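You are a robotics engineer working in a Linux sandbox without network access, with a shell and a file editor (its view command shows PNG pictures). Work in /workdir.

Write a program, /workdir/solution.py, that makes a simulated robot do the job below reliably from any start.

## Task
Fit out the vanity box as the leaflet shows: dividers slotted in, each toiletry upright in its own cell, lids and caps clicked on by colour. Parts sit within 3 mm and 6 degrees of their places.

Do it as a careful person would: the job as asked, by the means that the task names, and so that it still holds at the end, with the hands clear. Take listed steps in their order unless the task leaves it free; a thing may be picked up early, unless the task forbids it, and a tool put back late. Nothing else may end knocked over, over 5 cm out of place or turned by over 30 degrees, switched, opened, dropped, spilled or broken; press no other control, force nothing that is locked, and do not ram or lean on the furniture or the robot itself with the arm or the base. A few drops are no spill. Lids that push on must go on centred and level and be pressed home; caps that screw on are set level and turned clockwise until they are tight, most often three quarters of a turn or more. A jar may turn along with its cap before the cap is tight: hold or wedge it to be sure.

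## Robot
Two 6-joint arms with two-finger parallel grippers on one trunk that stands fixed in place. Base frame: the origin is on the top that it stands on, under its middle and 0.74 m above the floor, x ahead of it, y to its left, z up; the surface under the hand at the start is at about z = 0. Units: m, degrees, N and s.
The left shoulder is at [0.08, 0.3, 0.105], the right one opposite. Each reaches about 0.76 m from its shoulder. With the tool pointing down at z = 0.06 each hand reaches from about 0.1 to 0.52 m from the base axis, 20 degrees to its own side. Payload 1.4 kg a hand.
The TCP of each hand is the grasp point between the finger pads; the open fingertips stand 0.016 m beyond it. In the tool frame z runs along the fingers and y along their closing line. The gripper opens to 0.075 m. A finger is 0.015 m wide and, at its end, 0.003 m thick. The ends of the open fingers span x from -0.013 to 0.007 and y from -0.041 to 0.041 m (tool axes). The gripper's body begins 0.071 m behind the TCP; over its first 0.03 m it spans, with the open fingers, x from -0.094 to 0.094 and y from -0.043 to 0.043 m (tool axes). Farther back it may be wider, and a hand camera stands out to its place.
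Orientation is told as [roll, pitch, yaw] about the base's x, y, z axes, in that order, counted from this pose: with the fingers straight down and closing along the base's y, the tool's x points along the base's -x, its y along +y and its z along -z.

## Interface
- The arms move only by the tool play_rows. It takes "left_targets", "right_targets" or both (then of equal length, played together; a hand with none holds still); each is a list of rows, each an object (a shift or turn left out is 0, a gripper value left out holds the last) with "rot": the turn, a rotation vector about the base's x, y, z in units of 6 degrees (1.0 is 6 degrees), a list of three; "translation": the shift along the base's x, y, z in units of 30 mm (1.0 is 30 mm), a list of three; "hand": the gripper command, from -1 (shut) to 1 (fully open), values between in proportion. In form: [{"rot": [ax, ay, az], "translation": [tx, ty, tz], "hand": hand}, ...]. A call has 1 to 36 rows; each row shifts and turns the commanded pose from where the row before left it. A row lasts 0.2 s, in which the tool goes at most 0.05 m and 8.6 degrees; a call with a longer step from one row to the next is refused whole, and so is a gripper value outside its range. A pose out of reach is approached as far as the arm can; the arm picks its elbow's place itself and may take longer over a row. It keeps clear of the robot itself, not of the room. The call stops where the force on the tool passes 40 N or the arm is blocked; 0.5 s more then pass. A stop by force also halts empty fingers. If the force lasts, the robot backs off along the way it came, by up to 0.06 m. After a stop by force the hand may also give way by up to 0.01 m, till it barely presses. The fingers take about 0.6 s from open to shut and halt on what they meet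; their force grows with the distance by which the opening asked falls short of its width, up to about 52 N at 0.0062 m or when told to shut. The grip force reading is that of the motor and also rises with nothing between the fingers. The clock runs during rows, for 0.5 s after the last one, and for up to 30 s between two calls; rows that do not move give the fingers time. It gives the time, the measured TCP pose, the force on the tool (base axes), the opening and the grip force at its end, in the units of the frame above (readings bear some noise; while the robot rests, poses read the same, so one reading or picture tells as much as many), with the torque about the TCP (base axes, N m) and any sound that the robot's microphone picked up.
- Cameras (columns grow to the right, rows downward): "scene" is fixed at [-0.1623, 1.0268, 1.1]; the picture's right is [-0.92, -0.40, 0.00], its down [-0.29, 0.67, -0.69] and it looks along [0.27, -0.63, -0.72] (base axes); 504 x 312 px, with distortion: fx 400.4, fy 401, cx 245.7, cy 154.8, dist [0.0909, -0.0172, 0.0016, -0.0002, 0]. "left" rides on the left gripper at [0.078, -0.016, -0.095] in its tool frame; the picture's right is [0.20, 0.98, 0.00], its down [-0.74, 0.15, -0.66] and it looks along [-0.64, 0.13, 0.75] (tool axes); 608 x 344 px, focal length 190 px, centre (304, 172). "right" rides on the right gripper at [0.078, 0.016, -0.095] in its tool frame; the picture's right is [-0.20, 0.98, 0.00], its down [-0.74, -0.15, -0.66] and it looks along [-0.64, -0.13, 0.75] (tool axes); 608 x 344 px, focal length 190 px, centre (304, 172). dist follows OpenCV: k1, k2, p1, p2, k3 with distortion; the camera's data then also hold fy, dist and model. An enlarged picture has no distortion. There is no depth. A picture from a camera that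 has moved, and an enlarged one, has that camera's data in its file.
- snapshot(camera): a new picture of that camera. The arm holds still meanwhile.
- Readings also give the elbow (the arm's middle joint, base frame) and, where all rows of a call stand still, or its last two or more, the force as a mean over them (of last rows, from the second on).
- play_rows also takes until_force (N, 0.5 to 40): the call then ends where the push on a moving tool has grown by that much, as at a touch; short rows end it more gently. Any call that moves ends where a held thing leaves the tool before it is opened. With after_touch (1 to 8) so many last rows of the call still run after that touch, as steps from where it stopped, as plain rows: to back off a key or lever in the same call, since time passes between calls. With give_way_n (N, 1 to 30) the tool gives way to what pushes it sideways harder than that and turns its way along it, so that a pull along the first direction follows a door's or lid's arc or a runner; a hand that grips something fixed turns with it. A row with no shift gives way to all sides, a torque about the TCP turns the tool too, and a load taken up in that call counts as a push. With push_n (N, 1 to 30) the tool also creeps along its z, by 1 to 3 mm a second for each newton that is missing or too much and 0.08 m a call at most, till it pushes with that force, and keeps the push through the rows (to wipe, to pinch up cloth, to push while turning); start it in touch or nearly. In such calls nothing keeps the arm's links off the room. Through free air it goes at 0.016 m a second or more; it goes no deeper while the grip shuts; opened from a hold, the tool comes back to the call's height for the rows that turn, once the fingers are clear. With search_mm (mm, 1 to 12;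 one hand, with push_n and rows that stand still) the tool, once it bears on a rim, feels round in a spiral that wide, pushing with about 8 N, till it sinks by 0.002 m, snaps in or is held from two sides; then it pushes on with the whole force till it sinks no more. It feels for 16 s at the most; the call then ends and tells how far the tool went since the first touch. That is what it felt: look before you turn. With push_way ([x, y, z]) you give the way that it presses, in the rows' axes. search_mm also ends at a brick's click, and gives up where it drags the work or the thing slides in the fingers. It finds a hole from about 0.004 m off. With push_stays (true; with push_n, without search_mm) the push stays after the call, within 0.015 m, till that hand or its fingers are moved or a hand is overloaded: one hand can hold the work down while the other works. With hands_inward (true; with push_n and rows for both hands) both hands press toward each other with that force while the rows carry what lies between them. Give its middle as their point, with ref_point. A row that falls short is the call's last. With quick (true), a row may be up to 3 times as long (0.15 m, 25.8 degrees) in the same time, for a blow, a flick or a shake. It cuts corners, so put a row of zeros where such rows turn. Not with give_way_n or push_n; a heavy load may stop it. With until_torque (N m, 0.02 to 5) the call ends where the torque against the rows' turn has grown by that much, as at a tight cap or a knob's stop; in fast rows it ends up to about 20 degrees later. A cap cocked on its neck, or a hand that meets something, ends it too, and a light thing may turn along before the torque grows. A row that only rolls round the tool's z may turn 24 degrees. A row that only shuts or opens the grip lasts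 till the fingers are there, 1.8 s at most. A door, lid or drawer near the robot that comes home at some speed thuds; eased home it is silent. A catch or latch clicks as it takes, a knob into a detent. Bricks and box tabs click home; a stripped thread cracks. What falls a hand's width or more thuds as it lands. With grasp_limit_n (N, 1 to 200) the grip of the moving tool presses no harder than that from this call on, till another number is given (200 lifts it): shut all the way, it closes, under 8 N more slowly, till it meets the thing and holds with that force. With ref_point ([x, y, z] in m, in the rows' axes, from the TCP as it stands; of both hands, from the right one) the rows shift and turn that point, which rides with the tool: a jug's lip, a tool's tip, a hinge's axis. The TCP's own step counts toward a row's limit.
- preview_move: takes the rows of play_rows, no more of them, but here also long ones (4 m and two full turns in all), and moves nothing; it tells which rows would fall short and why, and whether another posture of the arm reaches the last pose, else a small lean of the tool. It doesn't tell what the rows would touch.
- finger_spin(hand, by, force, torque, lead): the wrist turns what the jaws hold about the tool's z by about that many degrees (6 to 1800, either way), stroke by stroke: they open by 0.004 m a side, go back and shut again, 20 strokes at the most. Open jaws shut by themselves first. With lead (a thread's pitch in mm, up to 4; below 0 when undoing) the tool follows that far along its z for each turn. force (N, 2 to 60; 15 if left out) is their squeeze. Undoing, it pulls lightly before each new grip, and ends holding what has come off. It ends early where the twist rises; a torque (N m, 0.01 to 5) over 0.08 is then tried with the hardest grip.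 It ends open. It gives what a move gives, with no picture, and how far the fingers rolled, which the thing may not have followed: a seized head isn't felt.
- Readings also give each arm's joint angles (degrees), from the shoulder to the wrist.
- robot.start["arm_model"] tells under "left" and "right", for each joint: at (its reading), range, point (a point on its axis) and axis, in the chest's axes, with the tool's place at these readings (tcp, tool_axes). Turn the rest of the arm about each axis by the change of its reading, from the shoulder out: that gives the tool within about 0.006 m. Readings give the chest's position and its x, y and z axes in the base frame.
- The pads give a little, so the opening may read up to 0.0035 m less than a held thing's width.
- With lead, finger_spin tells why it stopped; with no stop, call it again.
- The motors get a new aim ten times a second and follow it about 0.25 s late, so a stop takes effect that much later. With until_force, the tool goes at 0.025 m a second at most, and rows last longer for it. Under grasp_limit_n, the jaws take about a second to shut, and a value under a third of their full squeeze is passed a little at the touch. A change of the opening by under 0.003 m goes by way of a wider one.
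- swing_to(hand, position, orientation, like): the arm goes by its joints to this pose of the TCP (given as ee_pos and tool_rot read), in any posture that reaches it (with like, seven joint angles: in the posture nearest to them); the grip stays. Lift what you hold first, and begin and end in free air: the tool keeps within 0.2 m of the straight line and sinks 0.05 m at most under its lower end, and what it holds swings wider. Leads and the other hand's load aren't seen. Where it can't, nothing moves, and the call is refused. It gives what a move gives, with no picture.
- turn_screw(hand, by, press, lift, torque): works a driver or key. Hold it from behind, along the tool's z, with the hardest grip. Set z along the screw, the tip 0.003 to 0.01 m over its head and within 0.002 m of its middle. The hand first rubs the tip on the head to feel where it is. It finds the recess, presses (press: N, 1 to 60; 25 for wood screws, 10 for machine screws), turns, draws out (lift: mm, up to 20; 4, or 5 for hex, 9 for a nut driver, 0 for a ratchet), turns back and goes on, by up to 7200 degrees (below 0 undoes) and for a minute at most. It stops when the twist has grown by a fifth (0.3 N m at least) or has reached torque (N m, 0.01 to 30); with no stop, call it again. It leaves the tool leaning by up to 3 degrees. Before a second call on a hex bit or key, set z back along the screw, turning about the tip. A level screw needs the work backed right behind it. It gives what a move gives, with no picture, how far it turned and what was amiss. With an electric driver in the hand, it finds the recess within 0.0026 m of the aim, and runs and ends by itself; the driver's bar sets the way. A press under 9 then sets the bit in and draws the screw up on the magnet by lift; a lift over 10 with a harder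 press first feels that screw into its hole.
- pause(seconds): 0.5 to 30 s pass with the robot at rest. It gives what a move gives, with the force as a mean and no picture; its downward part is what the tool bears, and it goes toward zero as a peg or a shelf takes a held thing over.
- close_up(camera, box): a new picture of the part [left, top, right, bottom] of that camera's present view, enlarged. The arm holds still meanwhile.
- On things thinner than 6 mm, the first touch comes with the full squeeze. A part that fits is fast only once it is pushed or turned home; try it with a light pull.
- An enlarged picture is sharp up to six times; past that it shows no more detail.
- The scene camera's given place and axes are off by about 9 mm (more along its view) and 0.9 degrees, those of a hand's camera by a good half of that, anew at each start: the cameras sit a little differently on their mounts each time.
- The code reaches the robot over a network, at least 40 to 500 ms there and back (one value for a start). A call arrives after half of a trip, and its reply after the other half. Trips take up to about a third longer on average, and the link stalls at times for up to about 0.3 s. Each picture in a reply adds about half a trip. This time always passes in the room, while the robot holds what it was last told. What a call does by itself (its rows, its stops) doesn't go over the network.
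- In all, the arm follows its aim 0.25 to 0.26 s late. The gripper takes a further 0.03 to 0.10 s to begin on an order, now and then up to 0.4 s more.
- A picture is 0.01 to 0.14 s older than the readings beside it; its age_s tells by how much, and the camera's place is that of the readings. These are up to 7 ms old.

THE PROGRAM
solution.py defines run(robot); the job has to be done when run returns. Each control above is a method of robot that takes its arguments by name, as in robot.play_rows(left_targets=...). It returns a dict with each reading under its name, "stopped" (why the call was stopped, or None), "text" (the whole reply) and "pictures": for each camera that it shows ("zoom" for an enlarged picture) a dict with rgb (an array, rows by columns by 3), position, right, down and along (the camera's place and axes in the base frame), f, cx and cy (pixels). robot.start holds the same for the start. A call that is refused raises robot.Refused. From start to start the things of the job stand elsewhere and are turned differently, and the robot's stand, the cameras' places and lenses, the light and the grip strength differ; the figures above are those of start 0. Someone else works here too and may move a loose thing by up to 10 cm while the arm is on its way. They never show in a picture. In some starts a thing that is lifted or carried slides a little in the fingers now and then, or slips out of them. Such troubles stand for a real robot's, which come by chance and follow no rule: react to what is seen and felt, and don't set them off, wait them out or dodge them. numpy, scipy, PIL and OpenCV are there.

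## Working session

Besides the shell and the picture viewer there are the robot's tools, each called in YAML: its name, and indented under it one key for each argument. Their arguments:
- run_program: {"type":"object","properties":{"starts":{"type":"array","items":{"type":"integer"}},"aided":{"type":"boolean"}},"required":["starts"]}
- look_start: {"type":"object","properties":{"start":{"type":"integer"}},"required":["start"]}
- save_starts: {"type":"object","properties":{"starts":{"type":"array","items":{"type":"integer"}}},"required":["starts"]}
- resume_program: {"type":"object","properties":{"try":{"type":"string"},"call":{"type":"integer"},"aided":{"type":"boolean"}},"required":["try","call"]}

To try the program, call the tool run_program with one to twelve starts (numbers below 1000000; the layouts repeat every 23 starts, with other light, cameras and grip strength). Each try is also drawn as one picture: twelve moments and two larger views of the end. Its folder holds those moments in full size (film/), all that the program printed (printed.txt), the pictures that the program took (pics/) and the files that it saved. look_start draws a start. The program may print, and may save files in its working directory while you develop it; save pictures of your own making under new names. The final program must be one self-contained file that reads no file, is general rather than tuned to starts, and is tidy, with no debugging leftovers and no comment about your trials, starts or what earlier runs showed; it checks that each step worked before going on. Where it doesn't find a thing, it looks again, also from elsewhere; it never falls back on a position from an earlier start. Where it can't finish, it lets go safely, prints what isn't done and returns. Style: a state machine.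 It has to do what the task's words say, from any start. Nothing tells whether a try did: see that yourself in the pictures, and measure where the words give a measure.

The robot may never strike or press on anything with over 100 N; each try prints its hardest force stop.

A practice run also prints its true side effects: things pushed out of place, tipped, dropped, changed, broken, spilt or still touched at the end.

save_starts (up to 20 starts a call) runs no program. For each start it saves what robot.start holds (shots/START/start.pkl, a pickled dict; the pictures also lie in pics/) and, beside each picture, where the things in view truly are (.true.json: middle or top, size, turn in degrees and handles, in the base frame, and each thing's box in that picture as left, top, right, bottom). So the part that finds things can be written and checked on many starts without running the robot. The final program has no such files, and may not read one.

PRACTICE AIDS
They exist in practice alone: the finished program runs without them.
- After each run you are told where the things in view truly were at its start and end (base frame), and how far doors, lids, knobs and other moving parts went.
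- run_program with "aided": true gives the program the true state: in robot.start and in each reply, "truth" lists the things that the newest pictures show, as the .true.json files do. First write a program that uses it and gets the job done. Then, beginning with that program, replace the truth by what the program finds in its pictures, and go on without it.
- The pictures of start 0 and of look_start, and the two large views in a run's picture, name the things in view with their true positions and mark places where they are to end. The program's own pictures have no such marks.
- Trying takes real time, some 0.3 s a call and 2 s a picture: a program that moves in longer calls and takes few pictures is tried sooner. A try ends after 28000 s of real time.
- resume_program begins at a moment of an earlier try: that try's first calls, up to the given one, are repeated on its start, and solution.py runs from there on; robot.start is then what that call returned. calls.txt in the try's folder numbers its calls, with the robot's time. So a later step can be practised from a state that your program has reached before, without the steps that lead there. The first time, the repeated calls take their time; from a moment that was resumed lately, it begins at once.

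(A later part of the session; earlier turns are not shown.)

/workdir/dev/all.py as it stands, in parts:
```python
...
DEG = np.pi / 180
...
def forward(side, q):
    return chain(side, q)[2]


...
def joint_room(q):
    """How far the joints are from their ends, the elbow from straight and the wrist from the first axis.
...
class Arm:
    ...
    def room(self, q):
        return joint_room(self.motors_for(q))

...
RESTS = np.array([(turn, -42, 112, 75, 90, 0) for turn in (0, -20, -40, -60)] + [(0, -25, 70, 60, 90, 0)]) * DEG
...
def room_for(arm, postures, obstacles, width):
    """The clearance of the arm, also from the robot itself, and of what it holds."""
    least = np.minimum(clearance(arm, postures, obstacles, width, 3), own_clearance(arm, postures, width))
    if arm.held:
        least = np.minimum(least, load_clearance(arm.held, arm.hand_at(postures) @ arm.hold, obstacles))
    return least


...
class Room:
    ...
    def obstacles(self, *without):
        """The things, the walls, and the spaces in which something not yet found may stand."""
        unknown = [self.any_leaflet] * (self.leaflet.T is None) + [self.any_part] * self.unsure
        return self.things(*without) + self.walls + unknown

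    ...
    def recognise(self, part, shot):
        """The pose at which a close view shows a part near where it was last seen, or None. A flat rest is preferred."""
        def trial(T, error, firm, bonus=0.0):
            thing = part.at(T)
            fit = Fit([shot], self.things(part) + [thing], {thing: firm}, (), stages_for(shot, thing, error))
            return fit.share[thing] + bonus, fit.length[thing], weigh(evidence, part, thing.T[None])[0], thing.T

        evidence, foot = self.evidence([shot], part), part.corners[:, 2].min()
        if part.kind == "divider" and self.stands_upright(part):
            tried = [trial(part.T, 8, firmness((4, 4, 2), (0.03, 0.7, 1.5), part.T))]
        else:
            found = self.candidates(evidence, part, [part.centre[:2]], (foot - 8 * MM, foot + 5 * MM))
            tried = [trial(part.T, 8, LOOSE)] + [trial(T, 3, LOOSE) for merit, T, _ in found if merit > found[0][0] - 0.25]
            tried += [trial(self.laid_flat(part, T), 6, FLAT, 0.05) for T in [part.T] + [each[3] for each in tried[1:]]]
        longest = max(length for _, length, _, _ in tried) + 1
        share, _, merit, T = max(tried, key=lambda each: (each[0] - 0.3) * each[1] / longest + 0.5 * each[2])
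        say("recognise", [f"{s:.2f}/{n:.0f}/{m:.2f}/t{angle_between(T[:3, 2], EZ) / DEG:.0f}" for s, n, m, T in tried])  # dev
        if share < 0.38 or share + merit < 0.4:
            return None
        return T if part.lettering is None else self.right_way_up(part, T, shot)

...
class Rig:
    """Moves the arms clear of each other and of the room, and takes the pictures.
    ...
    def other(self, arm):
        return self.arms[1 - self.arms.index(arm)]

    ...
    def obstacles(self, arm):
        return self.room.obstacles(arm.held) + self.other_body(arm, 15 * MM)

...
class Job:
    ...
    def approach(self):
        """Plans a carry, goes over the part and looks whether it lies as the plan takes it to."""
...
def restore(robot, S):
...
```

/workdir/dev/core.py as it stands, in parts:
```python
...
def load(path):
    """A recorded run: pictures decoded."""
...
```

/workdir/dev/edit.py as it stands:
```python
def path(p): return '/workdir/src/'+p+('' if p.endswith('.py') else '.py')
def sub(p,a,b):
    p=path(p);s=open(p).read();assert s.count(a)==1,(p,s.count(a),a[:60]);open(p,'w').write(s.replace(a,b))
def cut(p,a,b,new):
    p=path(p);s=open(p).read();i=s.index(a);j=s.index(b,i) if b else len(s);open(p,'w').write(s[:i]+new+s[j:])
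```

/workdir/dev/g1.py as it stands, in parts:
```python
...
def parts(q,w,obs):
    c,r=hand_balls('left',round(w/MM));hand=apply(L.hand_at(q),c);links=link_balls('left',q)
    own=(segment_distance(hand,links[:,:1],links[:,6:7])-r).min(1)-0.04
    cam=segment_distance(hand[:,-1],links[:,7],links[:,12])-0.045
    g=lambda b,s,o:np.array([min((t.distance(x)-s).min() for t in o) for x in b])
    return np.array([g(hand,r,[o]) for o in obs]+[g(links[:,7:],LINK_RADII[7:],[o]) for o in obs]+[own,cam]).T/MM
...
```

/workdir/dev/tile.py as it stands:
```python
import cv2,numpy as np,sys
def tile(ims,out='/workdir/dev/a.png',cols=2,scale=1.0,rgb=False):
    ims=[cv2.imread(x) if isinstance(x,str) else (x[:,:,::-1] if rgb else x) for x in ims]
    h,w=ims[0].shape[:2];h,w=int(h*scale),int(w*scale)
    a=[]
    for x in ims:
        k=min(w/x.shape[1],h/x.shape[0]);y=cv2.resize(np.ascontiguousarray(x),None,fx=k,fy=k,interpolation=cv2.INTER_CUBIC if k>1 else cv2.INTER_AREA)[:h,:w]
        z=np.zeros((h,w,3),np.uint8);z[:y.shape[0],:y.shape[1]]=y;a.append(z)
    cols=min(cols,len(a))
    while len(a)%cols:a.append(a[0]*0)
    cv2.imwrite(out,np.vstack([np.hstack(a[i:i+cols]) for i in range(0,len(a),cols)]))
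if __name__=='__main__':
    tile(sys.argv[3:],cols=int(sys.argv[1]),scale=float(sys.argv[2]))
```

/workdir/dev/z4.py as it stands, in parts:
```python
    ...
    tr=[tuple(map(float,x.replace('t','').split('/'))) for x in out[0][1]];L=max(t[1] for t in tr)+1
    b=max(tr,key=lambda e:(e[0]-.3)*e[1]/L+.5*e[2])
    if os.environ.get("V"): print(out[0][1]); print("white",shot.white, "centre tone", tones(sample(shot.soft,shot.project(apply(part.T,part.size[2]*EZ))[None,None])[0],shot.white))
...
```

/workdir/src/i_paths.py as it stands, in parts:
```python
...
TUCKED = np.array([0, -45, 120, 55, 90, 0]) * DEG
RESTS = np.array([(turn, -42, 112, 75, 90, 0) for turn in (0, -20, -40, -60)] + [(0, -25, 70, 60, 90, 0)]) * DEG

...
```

```bash
cd /workdir/dev; cat > e4.py <<'EOF'
from edit import *
sub('k_room','''        longest = max(length for _, length, _, _ in tried) + 1
        share, _, merit, T = max(tried, key=lambda each: (each[0] - 0.3) * each[1] / longest + 0.5 * each[2])
''','''        longest, trust = max(length for _, length, _, _ in tried) + 1, 0.4 if part.kind == "cover" else 1.0
        share, _, merit, T = max(tried, key=lambda each: (each[0] - 0.3) * each[1] / longest + 0.5 * trust * each[2])
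''')
sub('k_room','share + merit < 0.4:','share + trust * merit < 0.4:')
sub('k_room','''near where it was last seen, or None. A flat rest is preferred."""''','''near where it was last seen, or None.

        A flat rest is preferred. The colour of a glossy cover is trusted less than that of other parts.
        """''')
EOF
python3 e4.py; sed -i 's|L+.5\*e\[2\])|L+(.2 if part.host else .5)*e[2])|' z4.py; python3 z4.py 044_start92@420 044_start92@510 037_start75@479 037_start73@797 038_start81@451 038_start81@423 037_start72@835 031_start66@878; cat z6.py | head -40; ls -la z*.py | head -20
```

```text
044_start92@420 hair oil cap (0.91, 530.0, 0.83, 0.0) [  -1.2   -1.8  -18.6 -127.4 -126.7    0.2]
044_start92@510 rose water cap (0.89, 562.0, 0.02, 90.0) [ 1.3 -1.   1.7  3.2 -0.   0.3]
037_start75@479 rose water cap (0.86, 520.0, -0.5, 0.0) [ -1.5   4.5 -18.1 -79.7 158.9  -0.1]
037_start73@797 cold cream lid (0.3, 318.0, 0.39, 90.0) None
038_start81@451 hair oil cap (0.54, 758.0, -0.19, 90.0) [-3.2 -8.9 -4.5 13.  12.3 -1.4]
038_start81@423 hair oil cap (0.87, 565.0, 0.55, 0.0) [-0.  -0.3  0.8  1.   1.  -0. ]
037_start72@835 face clay lid (0.72, 975.0, 0.73, 0.0) [ 0.6  1.5  1.9 -2.4 -0.3  0. ]
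031_start66@878 balm lid (0.04, 145.0, -0.17, 76.0) None
from rp import *
import core
# survey shots of run 024, re-found
def survey24(n,run='024'):
    D=load(f'{run}_start{n}');c=min(k for k,v in D['states'].items() if pickle.loads(v)['state'] in('approach','seek','read_print'))
    job,state=start(f'{run}_start{n}',c,quiet=True);link=job.rig.link;V=[];keep=dict(link.reading)
    for i,(name,k,r,_) in enumerate(D['log'][:c]):
        if isinstance(r,str) or name=='preview_move': continue
        link.reading.update(r)
        if name=='snapshot': V.append(Shot(r['pictures'][k['camera']],job.arms[k['camera']=='right']))
    link.reading.update(keep)
    return job,V
def cands(room,part,shots):
    evidence=room.evidence(shots,part);T0=part.T;out=[]
    found=room.candidates(evidence,part,likely_places(evidence,part,*room.table,4),(0.0,BOARD_TOP*MM));seen=[]
    for merit,part.T,best in found:
        if merit>0 and all(norm(part.centre-s)>0.02 for s in seen):
            seen.append(part.centre)
            fit=room.refine(part,[e.view for e in best[:5]],firmness((6,6,4),15));out.append((weigh(best,part,part.T[None])[0],fit.share[part],fit.length[part],part.centre))
    part.T=T0;return out
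if __name__=='__main__':
  for n in map(int,sys.argv[1:]):
    job,V=survey24(n)
    for p in job.room.parts[4:]:
        if p.kind=='cover' or p.paint in('black','white'): print(n,p.name,p.centre[:2],' | '.join(f'{m:.2f} {s:.2f} {l:.0f} {c[:2]}' for m,s,l,c in cands(job.room,p,V)[:3]),flush=True)
-rw-r--r-- 1 agent agent 1358 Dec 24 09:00 z1.py
-rw-r--r-- 1 agent agent  942 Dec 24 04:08 z10.py
-rw-r--r-- 1 agent agent 1950 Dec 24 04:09 z11.py
-rw-r--r-- 1 agent agent  888 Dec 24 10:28 z2.py
-rw-r--r-- 1 agent agent 1755 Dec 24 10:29 z3.py
-rw-r--r-- 1 agent agent 1326 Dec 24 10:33 z4.py
-rw-r--r-- 1 agent agent  850 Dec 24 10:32 z5.py
-rw-r--r-- 1 agent agent 1453 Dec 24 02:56 z6.py
-rw-r--r-- 1 agent agent  743 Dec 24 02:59 z7.py
-rw-r--r-- 1 agent agent 2390 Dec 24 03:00 z8.py
-rw-r--r-- 1 agent agent  562 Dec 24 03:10 z9.py
```

```bash
cd /workdir/dev; python3 z3.py 044_start92@1014 044_start92@1029 044_start92@742 044_start92@510 044_start93@367 044_start89@434 038_start79@473 038_start79@823 038_start81@418 037_start70@443 037_start71@335 037_start74@342 2>&1 | cut -c1-260
```

```text
== 044_start92@1014 1014 approach [('left', array([ -0., -42., 112.,  75.,  90.,   0.])), ('right', array([ 68.,  -5.,  79.,  78.,  66., 110.]))]
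  go right [  0. -25.  70.  60.  90.   0.] ok | from ([], 'own', 123) [50. 50. 50. 50. 50. 50. 50. 50. 50. 50.] | to ([], 'own', 138) [50. 50. 50. 50. 50. 50. 50. 50. 50. 50.] ([], 'own', 116)
  EXC Trouble('there is no room for the hand')
== 044_start92@1029 1029 approach [('left', array([68., 23., 68., 65., 72., 54.])), ('right', array([ -1., -42., 112.,  75.,  90.,  -1.]))]
  go right [  0. -25.  70.  60.  90.   0.] ok | from ([], 'own', 40) [40. 47. 50. 50. 50. 50. 50.] | to ([], 'own', 138) [50. 50. 50. 50. 50. 50. 50. 50. 50. 50.] ([], 'own', 116)
  go left [ 67.  53.  37.  84.  74. 103.] ok | from ([], 'own', 105) [50. 50. 50. 50. 50. 50. 50. 50. 50. 50.] | to ([('finger', 11), ('hand', 16)], 'own', 63) [11.  1. -8. -7.  0.  3.  8.  5. -2. -1.] ([('hand', -10), ('finger', -2), ('arm', 14)], 'own', 63)
== 044_start92@742 742 approach [('left', array([-20.,  -8., 116.,  74.,  64.,  93.])), ('right', array([ 68.,  34.,  65.,  57.,  79., -22.]))]
  go right [  0. -25.  70.  60.  90.   0.] ok | from ([('henna carton', 10), ('sandal soap carton', 13)], 'own', 102) [10. 23. 50. 43. 42. 50. 50. 50. 50. 50.] | to ([], 'own', 138) [50. 50. 50. 50. 50. 50. 50. 50. 50. 50.] ([], 'own', 116)
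  EXC Trouble('there is no room for the hand')
== 044_start92@510 510 approach [('left', array([ -0., -42., 112.,  75.,  90.,   0.])), ('right', array([  -9.,  -28.,  140.,   62.,   56., -101.]))]
  go right [  0. -25.  70.  60.  90.   0.] ok | from ([('wall', 11), ('cotton bud tub', 20)], 'own', 45) [11. 11. 11. 11. 11. 11. 12. 12. 13. 13.] | to ([], 'own', 138) [50. 50. 50. 50. 50. 50. 50. 50. 50. 50.] ([], 'own', 116)
  EXC Trouble('there is no room for the hand')
== 044_start93@367 367 approach [('left', array([ 46.,  31.,  64.,  72.,  80., -34.])), ('right', array([ 32., -28., 136.,  34.,  80.,  68.]))]
  go left [  0. -25.  70.  60.  90.   0.] ok | from ([], 'own', 135) [22. 26. 34. 26. 24. 26. 50. 50. 50. 50.] | to ([], 'own', 138) [50. 50. 50. 50. 50. 50. 50. 50. 50. 50.] ([], 'own', 117)
  EXC Trouble('there is no room for the hand')
== 044_start89@434 434 approach [('left', array([ -0., -42., 112.,  75.,  90.,   0.])), ('right', array([ 63.,   8., 118.,  76., 120., -49.]))]
  go right [  0. -25.  70.  60.  90.   0.] ok | from ([('henna carton', 13)], 'own', 100) [13. 23. 50. 50. 50. 50. 50. 50. 50. 50.] | to ([], 'own', 140) [50. 50. 50. 50. 50. 50. 50. 50. 50. 50.] ([], 'own', 121)
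  EXC Trouble('there is no room for the hand')
== 038_start79@473 473 approach [('left', array([ -1., -41., 112.,  74.,  89.,  -1.])), ('right', array([ 53.,  18., 103.,  78., 118., -53.]))]
  go right [  0. -25.  70.  60.  90.   0.] ok | from ([('sandal soap carton', 17)], 'own', 107) [17. 50. 50. 50. 50. 50. 50. 50. 50. 50.] | to ([], 'own', 138) [50. 50. 50. 50. 50. 50. 50. 50. 50. 50.] ([], 'own', 118)
  EXC Trouble('there is no room for the hand')
== 038_start79@823 823 approach [('left', array([ 14., -44., 139.,  39.,  76.,  61.])), ('right', array([ 52.,  45.,  51.,  64.,  77., -30.]))]
  go right [  0. -25.  70.  60.  90.   0.] ok | from ([('cold cream pot', 10), ('finger', 12), ('sandal soap carton', 14), ('finger', 19)], 'own', 142) [10. 22. 20. 17. 21. 32. 38. 36. 50. 50.] | to ([], 'own', 138) [50. 50. 50. 50. 50. 50. 50. 50. 50. 50.] ([
  EXC Trouble('there is no room for the hand')
== 038_start81@418 418 approach [('left', array([ 69.,   3.,  84.,  69., 131.,  87.])), ('right', array([33., 36., 72., 75., 45., 83.]))]
  go right [  0. -25.  70.  60.  90.   0.] ok | from ([], 'own', 94) [27. 29. 16. 15. 14.  6. 16. 13.  3. -5.] | to ([], 'own', 135) [50. 50. 50. 50. 50. 50. 50. 50. 50. 50.] ([], 'own', 107)
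  EXC Trouble('there is no room for the hand')
== 037_start70@443 443 recover [('left', array([ 46.,  32.,  63.,  72.,  80., -35.])), ('right', array([ 22., -27., 142.,  44.,  62.,  89.]))]
  go left [  0. -25.  70.  60.  90.   0.] ok | from ([], 'own', 135) [28. 50. 50. 50. 50. 50. 50. 50. 50. 50.] | to ([], 'own', 138) [50. 50. 50. 50. 50. 50. 50. 50. 50. 50.] ([], 'own', 118)
  EXC Trouble('there is no room for the hand')
== 037_start71@335 335 recover [('left', array([ 95.,  22.,  93.,  63., 136.,  97.])), ('right', array([ -1., -43., 113.,  75.,  90.,  -1.]))]
  go left [ 94.  35.  74.  81. 133.  96.] ok | from ([], 'own', 35) [31. 31. 47. 48. 49. 50. 50. 50. 50. 50.] | to ([], 'own', 43) [34. 43. 50. 50. 50. 50. 50. 50. 50. 50.] ([], 'own', 43)
== 037_start74@342 342 recover [('left', array([ 65.,  39.,  53.,  83.,  83., -56.])), ('right', array([ 3., 20., 95., 79., 60., 81.]))]
  go right [  0. -42. 112.  75.  90.   0.] FAIL | from ([], 'own', 113) [49. 46. 33. 20.  8. -2. -7. -9. -6. -0.] | to ([], 'own', 47) [47. 50. 50. 50. 50. 50. 50. 50. 50.] ([], 'own', 47)
```

```bash
cd /workdir/dev; cat > z12.py <<'EOF'
from core import *
import core,re
class Rob:
    class Refused(Exception): pass
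class R: log=[]
class Stop_(BaseException): pass
core.REC=R;core.checkpoint=lambda j,s:None;core.say=lambda *a:None
C=np.vstack([RESTS[:4],np.array([(0,-25,70,60,90,0),(0,-15,50,15,90,0),(0,-20,60,30,90,0),(0,-25,70,30,90,0),(-15,-25,70,30,90,0),(0,-30,80,20,90,0),(0,-35,90,10,90,0),(0,-38,95,30,90,0)])*DEG])
print((joint_room(C)/DEG).round(),forward('left',C)[:,:3,3].round(2))
for spec in sys.argv[1:]:
    run,call=spec.split('@');call=int(call)
    D=pickle.load(open(sorted(glob.glob(f'/workdir/runs/{run}'))[0]+'/log.pkl','rb'))
    c=max(k for k in D['states'] if k<=call)
    job,state=restore(Rob(),pickle.loads(D['states'][c]))
    job.part=job.part or next(p for p in job.room.parts if not p.placed)
    def park(s,arm):
        print(spec,arm.side,(room_for(arm,C,s.room.obstacles()+s.lanes[s.other(arm)],arm.width)*1e3).round());raise Stop_
    Rig.park=park
    try: job.approach()
    except Stop_: pass
EOF
python3 z12.py 044_start92@1014 044_start92@1029 044_start92@742 044_start92@510 044_start93@367 044_start89@434 038_start79@473 038_start79@823 038_start81@418 037_start70@443 044_start92@804 044_start89@505 044_start89@923 037_start73@788 038_start85@551
```

```text
[10. 10. 10. 10. 14. 11. 14. 14. 14. 13. 12. 12.] [[0.21 0.3  0.22]
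 [0.2  0.35 0.22]
 [0.18 0.4  0.22]
 [0.14 0.43 0.22]
 [0.32 0.3  0.46]
 [0.31 0.3  0.72]
 [0.34 0.3  0.62]
 [0.34 0.3  0.58]
 [0.33 0.37 0.58]
 [0.34 0.3  0.58]
 [0.33 0.3  0.57]
 [0.33 0.3  0.47]]
044_start92@1014 right [ 11.  20. -19. -54.  50.  36.  46.  50.  50.  50.  50.  50.]
044_start92@1029 right [-11.   4. -44. -71.  50.  36.  46.  50.  14.  50.  50.  50.]
044_start92@742 right [  2.   4. -44. -71.  50.  50.  50.  50.  14.  50.  50.  43.]
044_start92@510 right [-28.   4. -44. -71.  50.  50.  50.  50.  14.  50.  50.  29.]
044_start93@367 left [  7.  15.   0. -26.  30.  18.  24.  30.  22.  37.  45.  49.]
044_start89@434 right [-64. -18.   6. -22.  50.  38.  48.  50.  50.  50.  50.  48.]
038_start79@473 right [-51.  -8.  17. -10.  50.  50.  50.  50.  50.  50.  50.  39.]
038_start79@823 right [  6.  14.  -5. -12.  27.  16.  21.  27.  19.  34.  41.  45.]
038_start81@418 right [-32.  13.   1. -27.  50.  50.  50.  50.  50.  50.  50.  43.]
037_start70@443 left [  7.  16. -14. -21.  32.  19.  25.  32.  24.  39.  47.  50.]
044_start92@804 right [ 20. -11. -47. -90.  20.  27.  23.  20.  -8.  19.  19.  20.]
044_start89@505 right [-57. -11.   6. -22.  27.  50.  50.  50.  50.  50.  50.  -6.]
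044_start89@923 right [ 5. 11. 15. -4. 50. 31. 41. 50. 48. 50. 50. 50.]
037_start73@788 right [-38.   8.   7. -19.  50.  50.  50.  50.  50.  50.  50.  50.]
038_start85@551 right [-51.   6. -41. -68.  41.  50.  50.  50.  17.  50.  50.   5.]
```

View /workdir/start0/pics/000_scene.png

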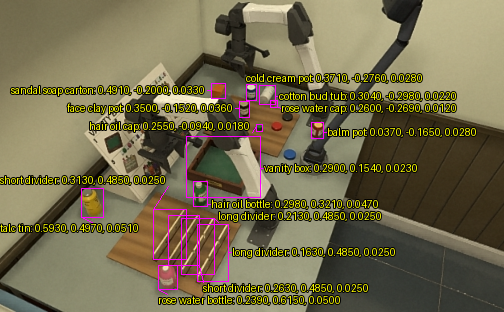

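```bash
cd /workdir; sed -i 's/\[(0, -25, 70, 60, 90, 0)\]/[(0, -35, 90, 10, 90, 0)]/' src/i_paths.py; cat src/a_geometry.py; sed -n 1,94p src/c_solids.py; sed -n 1,59p src/g_arm.py
```

```text
"""Fits out the vanity box: dividers, toiletries, caps and lids, in the leaflet's order.

Known shapes are fitted to the edges in the hand cameras' pictures, grasps and paths are planned
against those shapes, and a state machine (at the end of the file) takes each part to its place
and checks it there.
"""
import itertools
from contextlib import suppress
from functools import cached_property, lru_cache

import cv2
import numpy as np
from scipy.linalg import block_diag
from scipy.optimize import least_squares
from scipy.spatial import ConvexHull
from scipy.spatial.distance import cdist
from scipy.spatial.transform import Rotation

MM = 0.001
DEG = np.pi / 180
EX, EY, EZ = np.eye(3)
SIDES = {"left": 1, "right": -1}


# ---------------------------------------------------------------- poses (4 x 4 matrices)

def unit(v):
    v = np.asarray(v, float)
    return v / np.maximum(np.linalg.norm(v, axis=-1, keepdims=True), 1e-12)


def norm(v):
    return np.linalg.norm(v, axis=-1)


def rot(w):
    """The rotation matrix of a rotation vector."""
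    return cv2.Rodrigues(np.asarray(w, float).reshape(3))[0]


def rotvec(R):
    return Rotation.from_matrix(R[..., :3, :3]).as_rotvec()


def spin(axis, angles):
    """Rotation matrices about the x, y or z axis (0, 1, 2)."""
    i, j = (axis + 1) % 3, (axis + 2) % 3
    R = np.zeros(np.shape(angles) + (3, 3))
    R[..., axis, axis] = 1
    R[..., i, i] = R[..., j, j] = np.cos(angles)
    R[..., j, i] = np.sin(angles)
    R[..., i, j] = -R[..., j, i]
    return R


def pose(p=(0, 0, 0), R=np.eye(3)):
    """A pose, or an array of poses, from places and rotation matrices."""
    T = np.zeros(np.broadcast_shapes(np.shape(p)[:-1], np.shape(R)[:-2]) + (4, 4))
    T[..., :3, :3], T[..., :3, 3], T[..., 3, 3] = R, p, 1
    return T


def inv(T):
    return pose(-T[:3, :3].T @ T[:3, 3], T[:3, :3].T)


def apply(T, points):
    """The points as carried by a pose, or by each of an array of poses."""
    place = T[..., :3, 3] if np.ndim(points) == 1 else T[..., None, :3, 3]
    return np.asarray(points) @ np.swapaxes(T[..., :3, :3], -1, -2) + place


def shifted(T, shift):
    return pose(T[..., :3, 3] + shift, T[..., :3, :3])


def turned(T, w, about):
    """T turned by the rotation vector w about a point."""
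    R = rot(w)
    return pose(about + R @ (T[:3, 3] - about), R @ T[:3, :3])


def nudged(T, twist):
    """T shifted by twist[:3] and turned about its own origin by twist[3:]."""
    return pose(T[:3, 3] + twist[:3], rot(twist[3:]) @ T[:3, :3])


def twist_to(A, B):
    """The twist that nudges A to B."""
    return np.concatenate([B[..., :3, 3] - A[..., :3, 3], rotvec(B @ np.swapaxes(pose(R=A[..., :3, :3]), -1, -2))], -1)


def turn_between(a, b):
    """The shortest rotation vector from direction a to direction b."""
    axis = np.cross(a, b)
    if norm(axis) < 1e-9:
        axis = np.cross(a, [0.3, 0.8, 0.5])
    return unit(axis) * angle_between(a, b)


def angle_between(a, b):
    return np.arccos(np.clip(np.sum(unit(a) * unit(b), axis=-1), -1, 1))


def heading(v):
    return np.arctan2(v[1], v[0])


def flat_pose(x, y, yaw=0.0, z=0.0):
    return pose((x, y, z), rot(yaw * EZ))


def wrap(angle, period=2 * np.pi):
    return (angle + period / 2) % period - period / 2


# ---------------------------------------------------------------- solids

class Shape:
    """What all solids share. Each has corners, and can cast rays, give its lines and tell distances."""

    @cached_property
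    def bounds(self):
        return self.corners.min(0), self.corners.max(0)

    @cached_property
    def reach(self):
        return norm(self.corners - np.mean(self.bounds, 0)).max()

    @cached_property
    def skin(self):
        """Points spread evenly over the surface, their normals and paints, and the area of each."""
        rng, middle, hits = np.random.default_rng(0), np.mean(self.bounds, 0), []
        for way in unit(rng.normal(size=(60, 3))):
            eye = middle + 30 * self.reach * way
            rays = unit(rng.uniform(*self.bounds, (60, 3)) - eye)
            depth, normal, paint = self.cast(eye, rays)
            hits.append(np.c_[eye + rays * np.minimum(depth, 99)[:, None], normal, paint][depth < 99])
        hits = np.vstack(hits)
        hits = hits[spread_out(hits[:, :3], 140 if self.reach < 0.06 else 260)]
        return hits[:, :3], hits[:, 3:6], hits[:, 6].astype(int), ConvexHull(self.corners).area / len(hits)


def spread_out(points, count):
    """The indices of so many of the points, each as far as can be from those before it."""
    chosen, gaps = [], np.full(len(points), np.inf)
    for _ in range(min(count, len(points))):
        chosen.append(gaps.argmax())
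        gaps = np.minimum(gaps, norm(points - points[chosen[-1]]))
    return np.array(chosen, int)


class Blocks(Shape):
    """Convex solids, each given by its corners and its paint."""

    def __init__(self, solids):
        planes, edges = [], []
        for corners, _ in solids:
            hull = ConvexHull(corners)
            planes.append(np.unique(hull.equations.round(7), axis=0))
            for i, face in enumerate(hull.simplices):
                for k, j in enumerate(hull.neighbors[i]):
                    if j > i and hull.equations[i, :3] @ hull.equations[j, :3] < 0.98:
                        edges.append(hull.points[np.delete(face, k)])
        most = max(map(len, planes))
        self.planes = np.array([np.resize(p, (most, 4)) for p in planes])
        self.paints = np.array([PAINT[paint] for _, paint in solids])
        self.edges = np.array(edges)
        self.corners = np.vstack([corners for corners, _ in solids])

    def cast(self, eye, rays):
        """Depth, normal and paint where each ray first meets a solid."""
        count, most, _ = self.planes.shape
        normals = self.planes[..., :3]
        height = normals @ eye + self.planes[..., 3]
        slope = (rays @ normals.reshape(-1, 3).T).reshape(-1, count, most)
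        t = -height / np.where(np.abs(slope) < 1e-12, 1e-12, slope)
        inward = np.where(slope <= -1e-12, t, -np.inf)
        enter, leave = inward.max(2), np.where(slope > -1e-12, t, np.inf).min(2)
        enter = np.where((enter < leave) & (enter > 0), enter, np.inf)
        each, first = np.arange(len(rays)), enter.argmin(1)
        return enter[each, first], normals[first, inward[each, first].argmax(1)], self.paints[first]

    def lines(self, eye):
        return self.edges

    def distance(self, points):
        """How far the points lie outside, at least; below zero inside."""
        count, most, _ = self.planes.shape
        flat = self.planes.reshape(-1, 4)
        return (points @ flat[:, :3].T + flat[:, 3]).reshape(-1, count, most).max(2).min(1)


class Lathe(Shape):
    """A solid of revolution about z: a profile of (radius, height in mm, paint of the band from there on)."""

    def __init__(self, profile):
        self.profile, self.nodes = profile, np.array([node[:2] for node in profile], float) * MM
        self.paints = np.array([PAINT[node[2]] for node in profile[:-1]])
        (self.r0, self.z0), (self.dr, self.dz) = self.nodes[:-1].T, np.diff(self.nodes, axis=0).T
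        a = np.linspace(0, 2 * np.pi, 49)
        rings = np.array([np.c_[r * np.cos(a), r * np.sin(a), z + 0 * a] for r, z in self.nodes if r > 0])
        self.rings = np.stack([rings[:, :-1], rings[:, 1:]], 2).reshape(-1, 2, 3)
        self.corners = rings[:, :-1:3].reshape(-1, 3)
        self.outline = np.unique(ConvexHull(np.vstack([self.nodes, self.nodes * [-1, 1]])).equations, axis=0)

    def cast(self, eye, rays):
        flat = np.abs(self.dz) < 1e-9
        k = self.dr / np.where(flat, 1, self.dz)
        radius = self.r0 + k * (eye[2] - self.z0)
# ---------------------------------------------------------------- the arms

class Trouble(Exception):
    """A step did not go as planned."""


class OutOfBounds(Trouble):
    """The robot would not make a move in full, so it was not begun."""


class BoxLost(Trouble):
    """The box does not show where it was."""


class Link:
    """The connection to the robot: its arms, its latest readings, the covers heard to snap on, and the pose each hand was last told."""

    def __init__(self, robot):
        self.robot, self.reading, self.snaps = robot, dict(robot.start), 0
        self.aims = {side: self.measured(side) for side in SIDES}
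        self.arms = [Arm(self, side) for side in SIDES]

    def measured(self, side):
        R = Rotation.from_euler("xyz", self.reading[side + "_tool_rot"], degrees=True).as_matrix()
        return pose(self.reading[side + "_ee_pos"], R @ DOWN)

    def call(self, control, **arguments):
        reply = getattr(self.robot, control)(**arguments)
        self.reading.update(reply)
        heard = str(reply.get("heard"))
        self.snaps += ("snap" in heard or "click" in heard) - ("pop" in heard)
        return reply

    def play(self, arm, rows, aim, **options):
        """Plays rows that end at an aim, and returns why the robot stopped (None if it did not).

        A stop sets both aims to where the hands are. After a row that falls short, the aim can only be guessed.
        """
        lead = twist_to(self.measured(arm.side), self.aims[arm.side])
        reply = self.call("play_rows", **{arm.side + "_targets": rows}, **options)
        self.aims[arm.side] = aim
        if reply["stopped"] or "now the measured one" in reply["text"]:
            for each in self.arms:
                self.aims[each.side], each.drift = self.measured(each.side), np.zeros(6)
        elif arm.side + " hand out of reach" in reply["text"]:
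            self.aims[arm.side], arm.astray = nudged(self.measured(arm.side), lead), True
        return reply["stopped"]


def in_steps(poses):
    """The poses, with more between those that are too far apart for one row."""
    steps = [poses[0]]
    for start, end in zip(poses, poses[1:]):
        twist = twist_to(start, end)
        count = int(max(norm(twist[:3]) / 0.048, norm(twist[3:]) / (8.3 * DEG))) + 1
        steps += [nudged(start, twist * k / count) for k in range(1, count + 1)]
    return np.array(steps)
```

```bash
cd /workdir; sed -n 200,360p src/g_arm.py; cat src/j_calibration.py
```

```text
    @property
    def aims(self):
        aims = inverse(self.side, nudged(self.link.aims[self.side], self.drift))
        return self.motors if np.isnan(aims).any() else aims

    @property
    def lead(self):
        """How far each joint's aim is ahead of it."""
        return self.aims - self.bearing(self.motors)

    def draw(self, postures, **options):
        """Draws the joints through postures, one a row, with their aims ahead by as much as friction holds them back.

        The robot's aim drifts a little from what it is told; afterwards the joints' lag shows by how much.
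        """
        path = np.vstack([self.motors, self.motors_for(np.array(postures))])
        frictions = self.friction(path)
        leads = [np.clip(self.lead, -frictions[0], frictions[0])]
        for step, friction in zip(np.diff(path, axis=0), frictions[1:]):
            leads.append(np.sign(step) * friction + (leads[-1] - np.sign(step) * friction) * np.exp(-np.abs(step) / PRESLIDE))
        self.send(self.bearing(path[1:]) + leads[1:], **options)
        lead, friction, moved = leads[-1], frictions[-1], self.motors - path[0]
        slid = (np.abs(lead) > 0.8 * friction) & ((moved * np.sign(lead) > 1.5 * PRESLIDE) | (np.ptp(path, axis=0) > 2 * DEG))
        lag = np.where(slid, lead, np.clip(self.lead, -friction, friction))
        drift = twist_to(self.link.aims[self.side], forward(self.side, self.bearing(self.motors) + lag))
        self.drift = drift / max(1, norm(drift[:3]) / (14 * MM), norm(drift[3:]) / (3.5 * DEG))
        if len(postures) > 1: LINES.append(f"      drift {self.side[0]} {(drift * U6).round(1)} {self.held.name if self.held else ''} z{np.sign(forward(self.side, path[-1])[2, 3] - forward(self.side, path[max(0, len(path) - 4)])[2, 3])} q3 {self.motors[2] / DEG:.0f}")  # dev
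        if norm(forward(self.side, self.motors)[:3, 3] - forward(self.side, path[-1])[:3, 3]) > 22 * MM:
            self.astray = True
            raise Trouble("something holds the hand back")

    def paced(self, postures, speeds):
        """One posture a row along a path; speeds are the shares of full speed between its postures."""
        postures = np.array(postures)
        steps = twist_to(forward(self.side, postures[:-1]), forward(self.side, postures[1:]))
        rows = np.max([norm(steps[:, :3]) / 0.04, norm(steps[:, 3:]) / (6.5 * DEG),
                       np.abs(np.diff(postures, axis=0)).max(1) / (8 * DEG)], 0) / speeds
        marks = np.r_[0, np.cumsum(rows + 1e-9)]
        pace = np.r_[0.4, 0.75, np.ones(max(0, int(np.ceil(marks[-1] - 2.2)))), 0.7, 0.35] if marks[-1] > 1 else np.ones(1)
        times = np.cumsum(pace) / pace.sum() * marks[-1]
        return np.array([np.interp(times, marks, joint) for joint in postures.T]).T

    def follow(self, postures, speeds=1.0, **options):
        """Goes along a path that begins where the arm is."""
        rows = self.paced([self.posture, *postures], speeds)
        self.draw([*rows, rows[-1]], **options)

    def line_to(self, T):
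        """Postures along the straight line to a pose."""
        start = self.hand
        twist = twist_to(start, T)
        count = int(max(norm(twist[:3]) / (8 * MM), norm(twist[3:]) / (3 * DEG))) + 1
        postures = self.posture_for(np.array([nudged(start, twist * k / count) for k in range(1, count + 1)]))
        if self.room(postures).min() < -0.5 * DEG:
            raise Trouble("a pose is out of reach")
        return postures

    def glide(self, T, speed=0.4, **options):
        """Moves straight to a pose."""
        self.follow(self.line_to(T), speed, **options)

    def miss(self, T, points):
        """How far the worst of some points, given in the tool's frame, is from where the pose T would put it."""
        return norm((apply(self.hand, points) - apply(T, points)) * LEVEL).max()

    def nudge(self, T, points):
        """A step toward a pose close by. A joint that moves lands a little off, so only those move that are worth it."""
        arms = apply(self.hand, points) - self.hand[:3, 3]
        twists = np.kron(np.eye(2), self.base[:3, :3]) @ jacobian(self.side, self.posture)
        J = ((twists[:3].T[:, None] + np.cross(twists[3:].T[:, None], arms)) * LEVEL).reshape(6, -1).T
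        wanted, options = ((apply(T, points) - apply(self.hand, points)) * LEVEL).ravel(), []
        friction, lead = self.friction(self.motors), self.lead
        for moving in SUBSETS:
            A = J * moving
            step = np.linalg.solve(A.T @ A + len(points) * (0.3 * MM / DEG) ** 2 * np.eye(6), A.T @ wanted)
            scatter = moving * (0.03 * DEG + 0.12 * np.abs(np.sign(step) * friction - lead))
            options.append((np.sum((A @ step - wanted) ** 2) + np.sum((J * scatter) ** 2), step))
        return min(options, key=lambda each: each[0])[1]

    def settle(self, T, points, tolerance=0.8 * MM, tries=6):
        """Works the joints toward a pose nearby until the points are within the tolerance."""
        for _ in range(tries):
            if self.miss(T, points) < tolerance:
                return
            if self.miss(T, points) > 10 * MM:
                self.glide(T)
            else:
                self.draw([self.posture + self.nudge(T, points)])

    def press(self, T, point, force):
        """Keeps the hand at a pose while a point in the tool's frame bears down with so many N."""
        motors = self.motors_for(self.posture_for(T))
        give, friction = self.give(motors, point, force), self.friction(motors)
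        self.send(np.linspace(self.aims, motors + give + np.clip(give, -friction, friction), 4)[1:])

    def relax(self):
        """Stops pushing, wherever the hand is."""
        if (np.abs(self.lead) > 1.5 * self.friction(self.motors)).any():
            self.send(self.motors[None])

    def swing_up(self):
        """Lifts the hand a little by its joints, after which its aim is known."""
        T = forward(self.side, rise(self, self.motors, 0.02, self.way_up(self.hand))[-1])
        angles = Rotation.from_matrix(T[:3, :3] @ DOWN).as_euler("xyz", degrees=True)
        reply = self.link.call("swing_to", hand=self.side, position=T[:3, 3].tolist(), orientation=angles.tolist(),
                               like=self.link.reading[self.side + "_joint angles"])
        self.link.aims[self.side], self.drift, self.astray = self.link.measured(self.side) if reply["stopped"] else T, np.zeros(6), False
        if self.held:
            self.held.T = self.hand @ self.hold

    def open_to(self, width, **options):
        self.play([{}], self.link.aims[self.side], width, **options)

    # -- seeing

    def look(self, points=None):
        """A picture from the hand's camera, enlarged round the points if there are any."""
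        T, box = self.hand @ self.mount, None
        if points is not None:
            uv = np.clip(project(apply(inv(T), points), self.focal, self.centre), 0, self.size)
            half = min(0.5, max(0.1, ((np.ptp(uv, axis=0) / 2 + 12) / self.size).max())) * self.size
            middle = np.clip((uv.min(0) + uv.max(0)) / 2, half, self.size - half)
            if half[0] < 0.45 * self.size[0]:
                box = [int(x) for x in np.r_[middle - half, middle + half]]
        if box:
            picture = self.link.call("close_up", camera=self.side, box=box)["pictures"]["zoom"]
        else:
            picture = self.link.call("snapshot", camera=self.side)["pictures"][self.side]
        return Shot(picture, self, None if points is None else norm(points.mean(0) - T[:3, 3]))


FINEST = 0.33 * MM


class Shot(View):
    """A view from a hand, with the readings at which it was taken; at the given distance it is no finer than is of use."""

    def __init__(self, picture, arm, distance=None):
        scale = np.clip(np.round(8 * distance / FINEST / picture["f"]) / 8, 0.25, 1) if distance else 1
        rgb = cv2.resize(picture["rgb"], None, fx=scale, fy=scale, interpolation=cv2.INTER_AREA)
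        super().__init__(rgb, scale * picture["f"], scale * np.array([picture["cx"], picture["cy"]]) - 0.5, None, arm.white)
        self.arm, self.stance = arm, {each: (each.motors, each.width) for each in arm.link.arms}
        self.place()

    def place(self):
        """Works out where the camera and the robot were, by the present calibration."""
        self.robot = []
        for arm, (motors, width) in self.stance.items():
            q = arm.posture_at(motors)
            if arm is self.arm:
                self.T, self.riders = arm.hand_at(q) @ arm.mount, hand_things(arm.side, inv(arm.mount), width)
            self.robot += [arm.limbs(q)] if arm is self.arm else arm.body(q, width)
# ---------------------------------------------------------------- calibration

def table_colour(views):
    """The colour that the table has in a camera: the commonest near-grey where the table should be."""
    pixels = []
    for view in views:
        grid = np.stack(np.meshgrid(*(np.arange(2, n, 4) for n in view.size)), -1).reshape(-1, 2)
        x, y, _ = view.on_level(grid, 0).T
        pixels.append(view.rgb[grid[:, 1], grid[:, 0]][(x > -0.05) & (x < 0.5) & (np.abs(y) < 0.4)])
    pixels = np.float32(np.vstack(pixels))
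    pixels = pixels[pixels.mean(1) > 0.6 * np.percentile(pixels.mean(1), 85)]
    chroma, grey = pixels / pixels.mean(1, keepdims=True), np.array([1.0, 1.06, 0.92])
    for within in (0.15, 0.08, 0.05, 0.03, 0.03):
        near = norm(chroma - grey) <= max(within, np.percentile(norm(chroma - grey), 3))
        grey = np.median(chroma[near], 0)
    return np.median(pixels[near], 0)


def root_of(information):
    return np.linalg.cholesky(information).T


class Calibration:
    """Finds the arms' errors and the box's place from how the cameras saw the box and the fingers."""

    def __init__(self, arms, room):
        self.arms, self.room, self.box = arms, room, room.box
        self.sightings, self.mounts = {arm: [] for arm in arms}, {arm: [] for arm in arms}

    def add_fingers(self, shot):
        arm = shot.arm
        own = View(shot.rgb, shot.f, shot.centre, arm.given_mount, shot.white)
        hand = hand_things(arm.side, np.eye(4), shot.stance[arm][1])
        fit = Fit([own], hand, {own: firmness(5, 0.5)}, hand[:2], ((1, 7), (1, 5), (0, 5), (0, 2.5)))
        self.mounts[arm].append((min(fit.share.values()), twist_to(arm.given_mount, own.T), fit.gained + fit.prior))

    def box_poses(self, shot, rough):
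        """Where the box may be for a view: where it is known to be, then where its colours put it."""
        if self.box.T is not None:
            yield self.box.T
        if rough:
            evidence = self.room.evidence([shot], self.box)
            places = likely_places(evidence, self.box, (0.12, -0.4), (0.55, 0.4), 2)
            for _, T, _ in self.room.candidates(evidence, self.box, places)[:1]:
                yield from (T @ flat_pose(0, 0, quarter * np.pi / 2) for quarter in (0, 1))

    def add_box(self, shot):
        """Fits a camera's pose to the box and, if that works, learns from it."""
        rough, camera, found = len(self.sightings[shot.arm]) < 5, shot.T, [(0.45, None)]
        for T in self.box_poses(shot, rough):
            if self.box.T is not None and np.cos(heading(T[:, 0]) - heading(self.box.T[:, 0])) < 0:
                T = T @ flat_pose(0, 0, np.pi)
            box = self.box.at(T)
            for stages in ((((2, 6), (1, 7), (1, 4)),) if rough else ()) + (((0, 5), (0, 2.5), (0, 2.5)),):
                fit = Fit([shot], [box] + self.room.stands, {shot: firmness(20, 4) if rough else firmness(6, 1.2)}, [box], stages)
            if fit.length[box] > 200:
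                found.append((fit.share[box], (T, shot.T, fit.doubt(shot))))
            shot.T = camera
            if T is self.box.T and fit.share[box] > 0.6:
                break
        best = max(found, key=lambda each: each[0])[1]
        shot.note = np.round(max(f[0] for f in found), 2)  # dev
        if best:
            T, camera, doubt = best
            turn = np.kron(np.eye(2), T[:3, :3])
            doubt = turn.T @ doubt @ turn + np.linalg.inv(firmness(0.8, 0.12))
            self.sightings[shot.arm].append((shot.stance[shot.arm][0], inv(T) @ camera, root_of(np.linalg.inv(doubt))))
            if self.box.T is None:
                self.box.T = T
            self.solve()

    def misfits(self, x):
        box, misfits = flat_pose(*x[:3]), []
        for arm, errors in zip(self.arms, x[3:].reshape(-1, len(USUAL_ERRORS))):
            misfits.append(0.5 * (errors - USUAL_ERRORS) / ERROR_SPREAD)
            if self.mounts[arm]:
                _, twists, informations = zip(*sorted(self.mounts[arm], key=lambda mount: -mount[0])[:5])
                misfits.append(root_of(np.mean(informations, 0)) @ (errors[MOUNT] - np.median(twists, 0)))
            if self.sightings[arm]:
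                motors, cameras, roots = map(np.array, zip(*self.sightings[arm]))
                off = twist_to(inv(box) @ arm.camera_for(motors, errors), cameras)
                misfits.append(0.5 * np.einsum("nij,nj->ni", roots, off).ravel())
        return np.concatenate(misfits)

    def solve(self):
        start = np.r_[self.box.T[:2, 3], heading(self.box.T[:, 0]), np.ravel([arm.errors for arm in self.arms])]
        scale = np.r_[0.01, 0.01, 0.02, np.tile(ERROR_SPREAD, len(self.arms))]
        x = least_squares(self.misfits, start, x_scale=scale, loss="soft_l1", max_nfev=25, ftol=1e-4).x
        self.box.T = flat_pose(*x[:3])
        for arm, errors in zip(self.arms, x[3:].reshape(-1, len(USUAL_ERRORS))):
            arm.errors = errors
```

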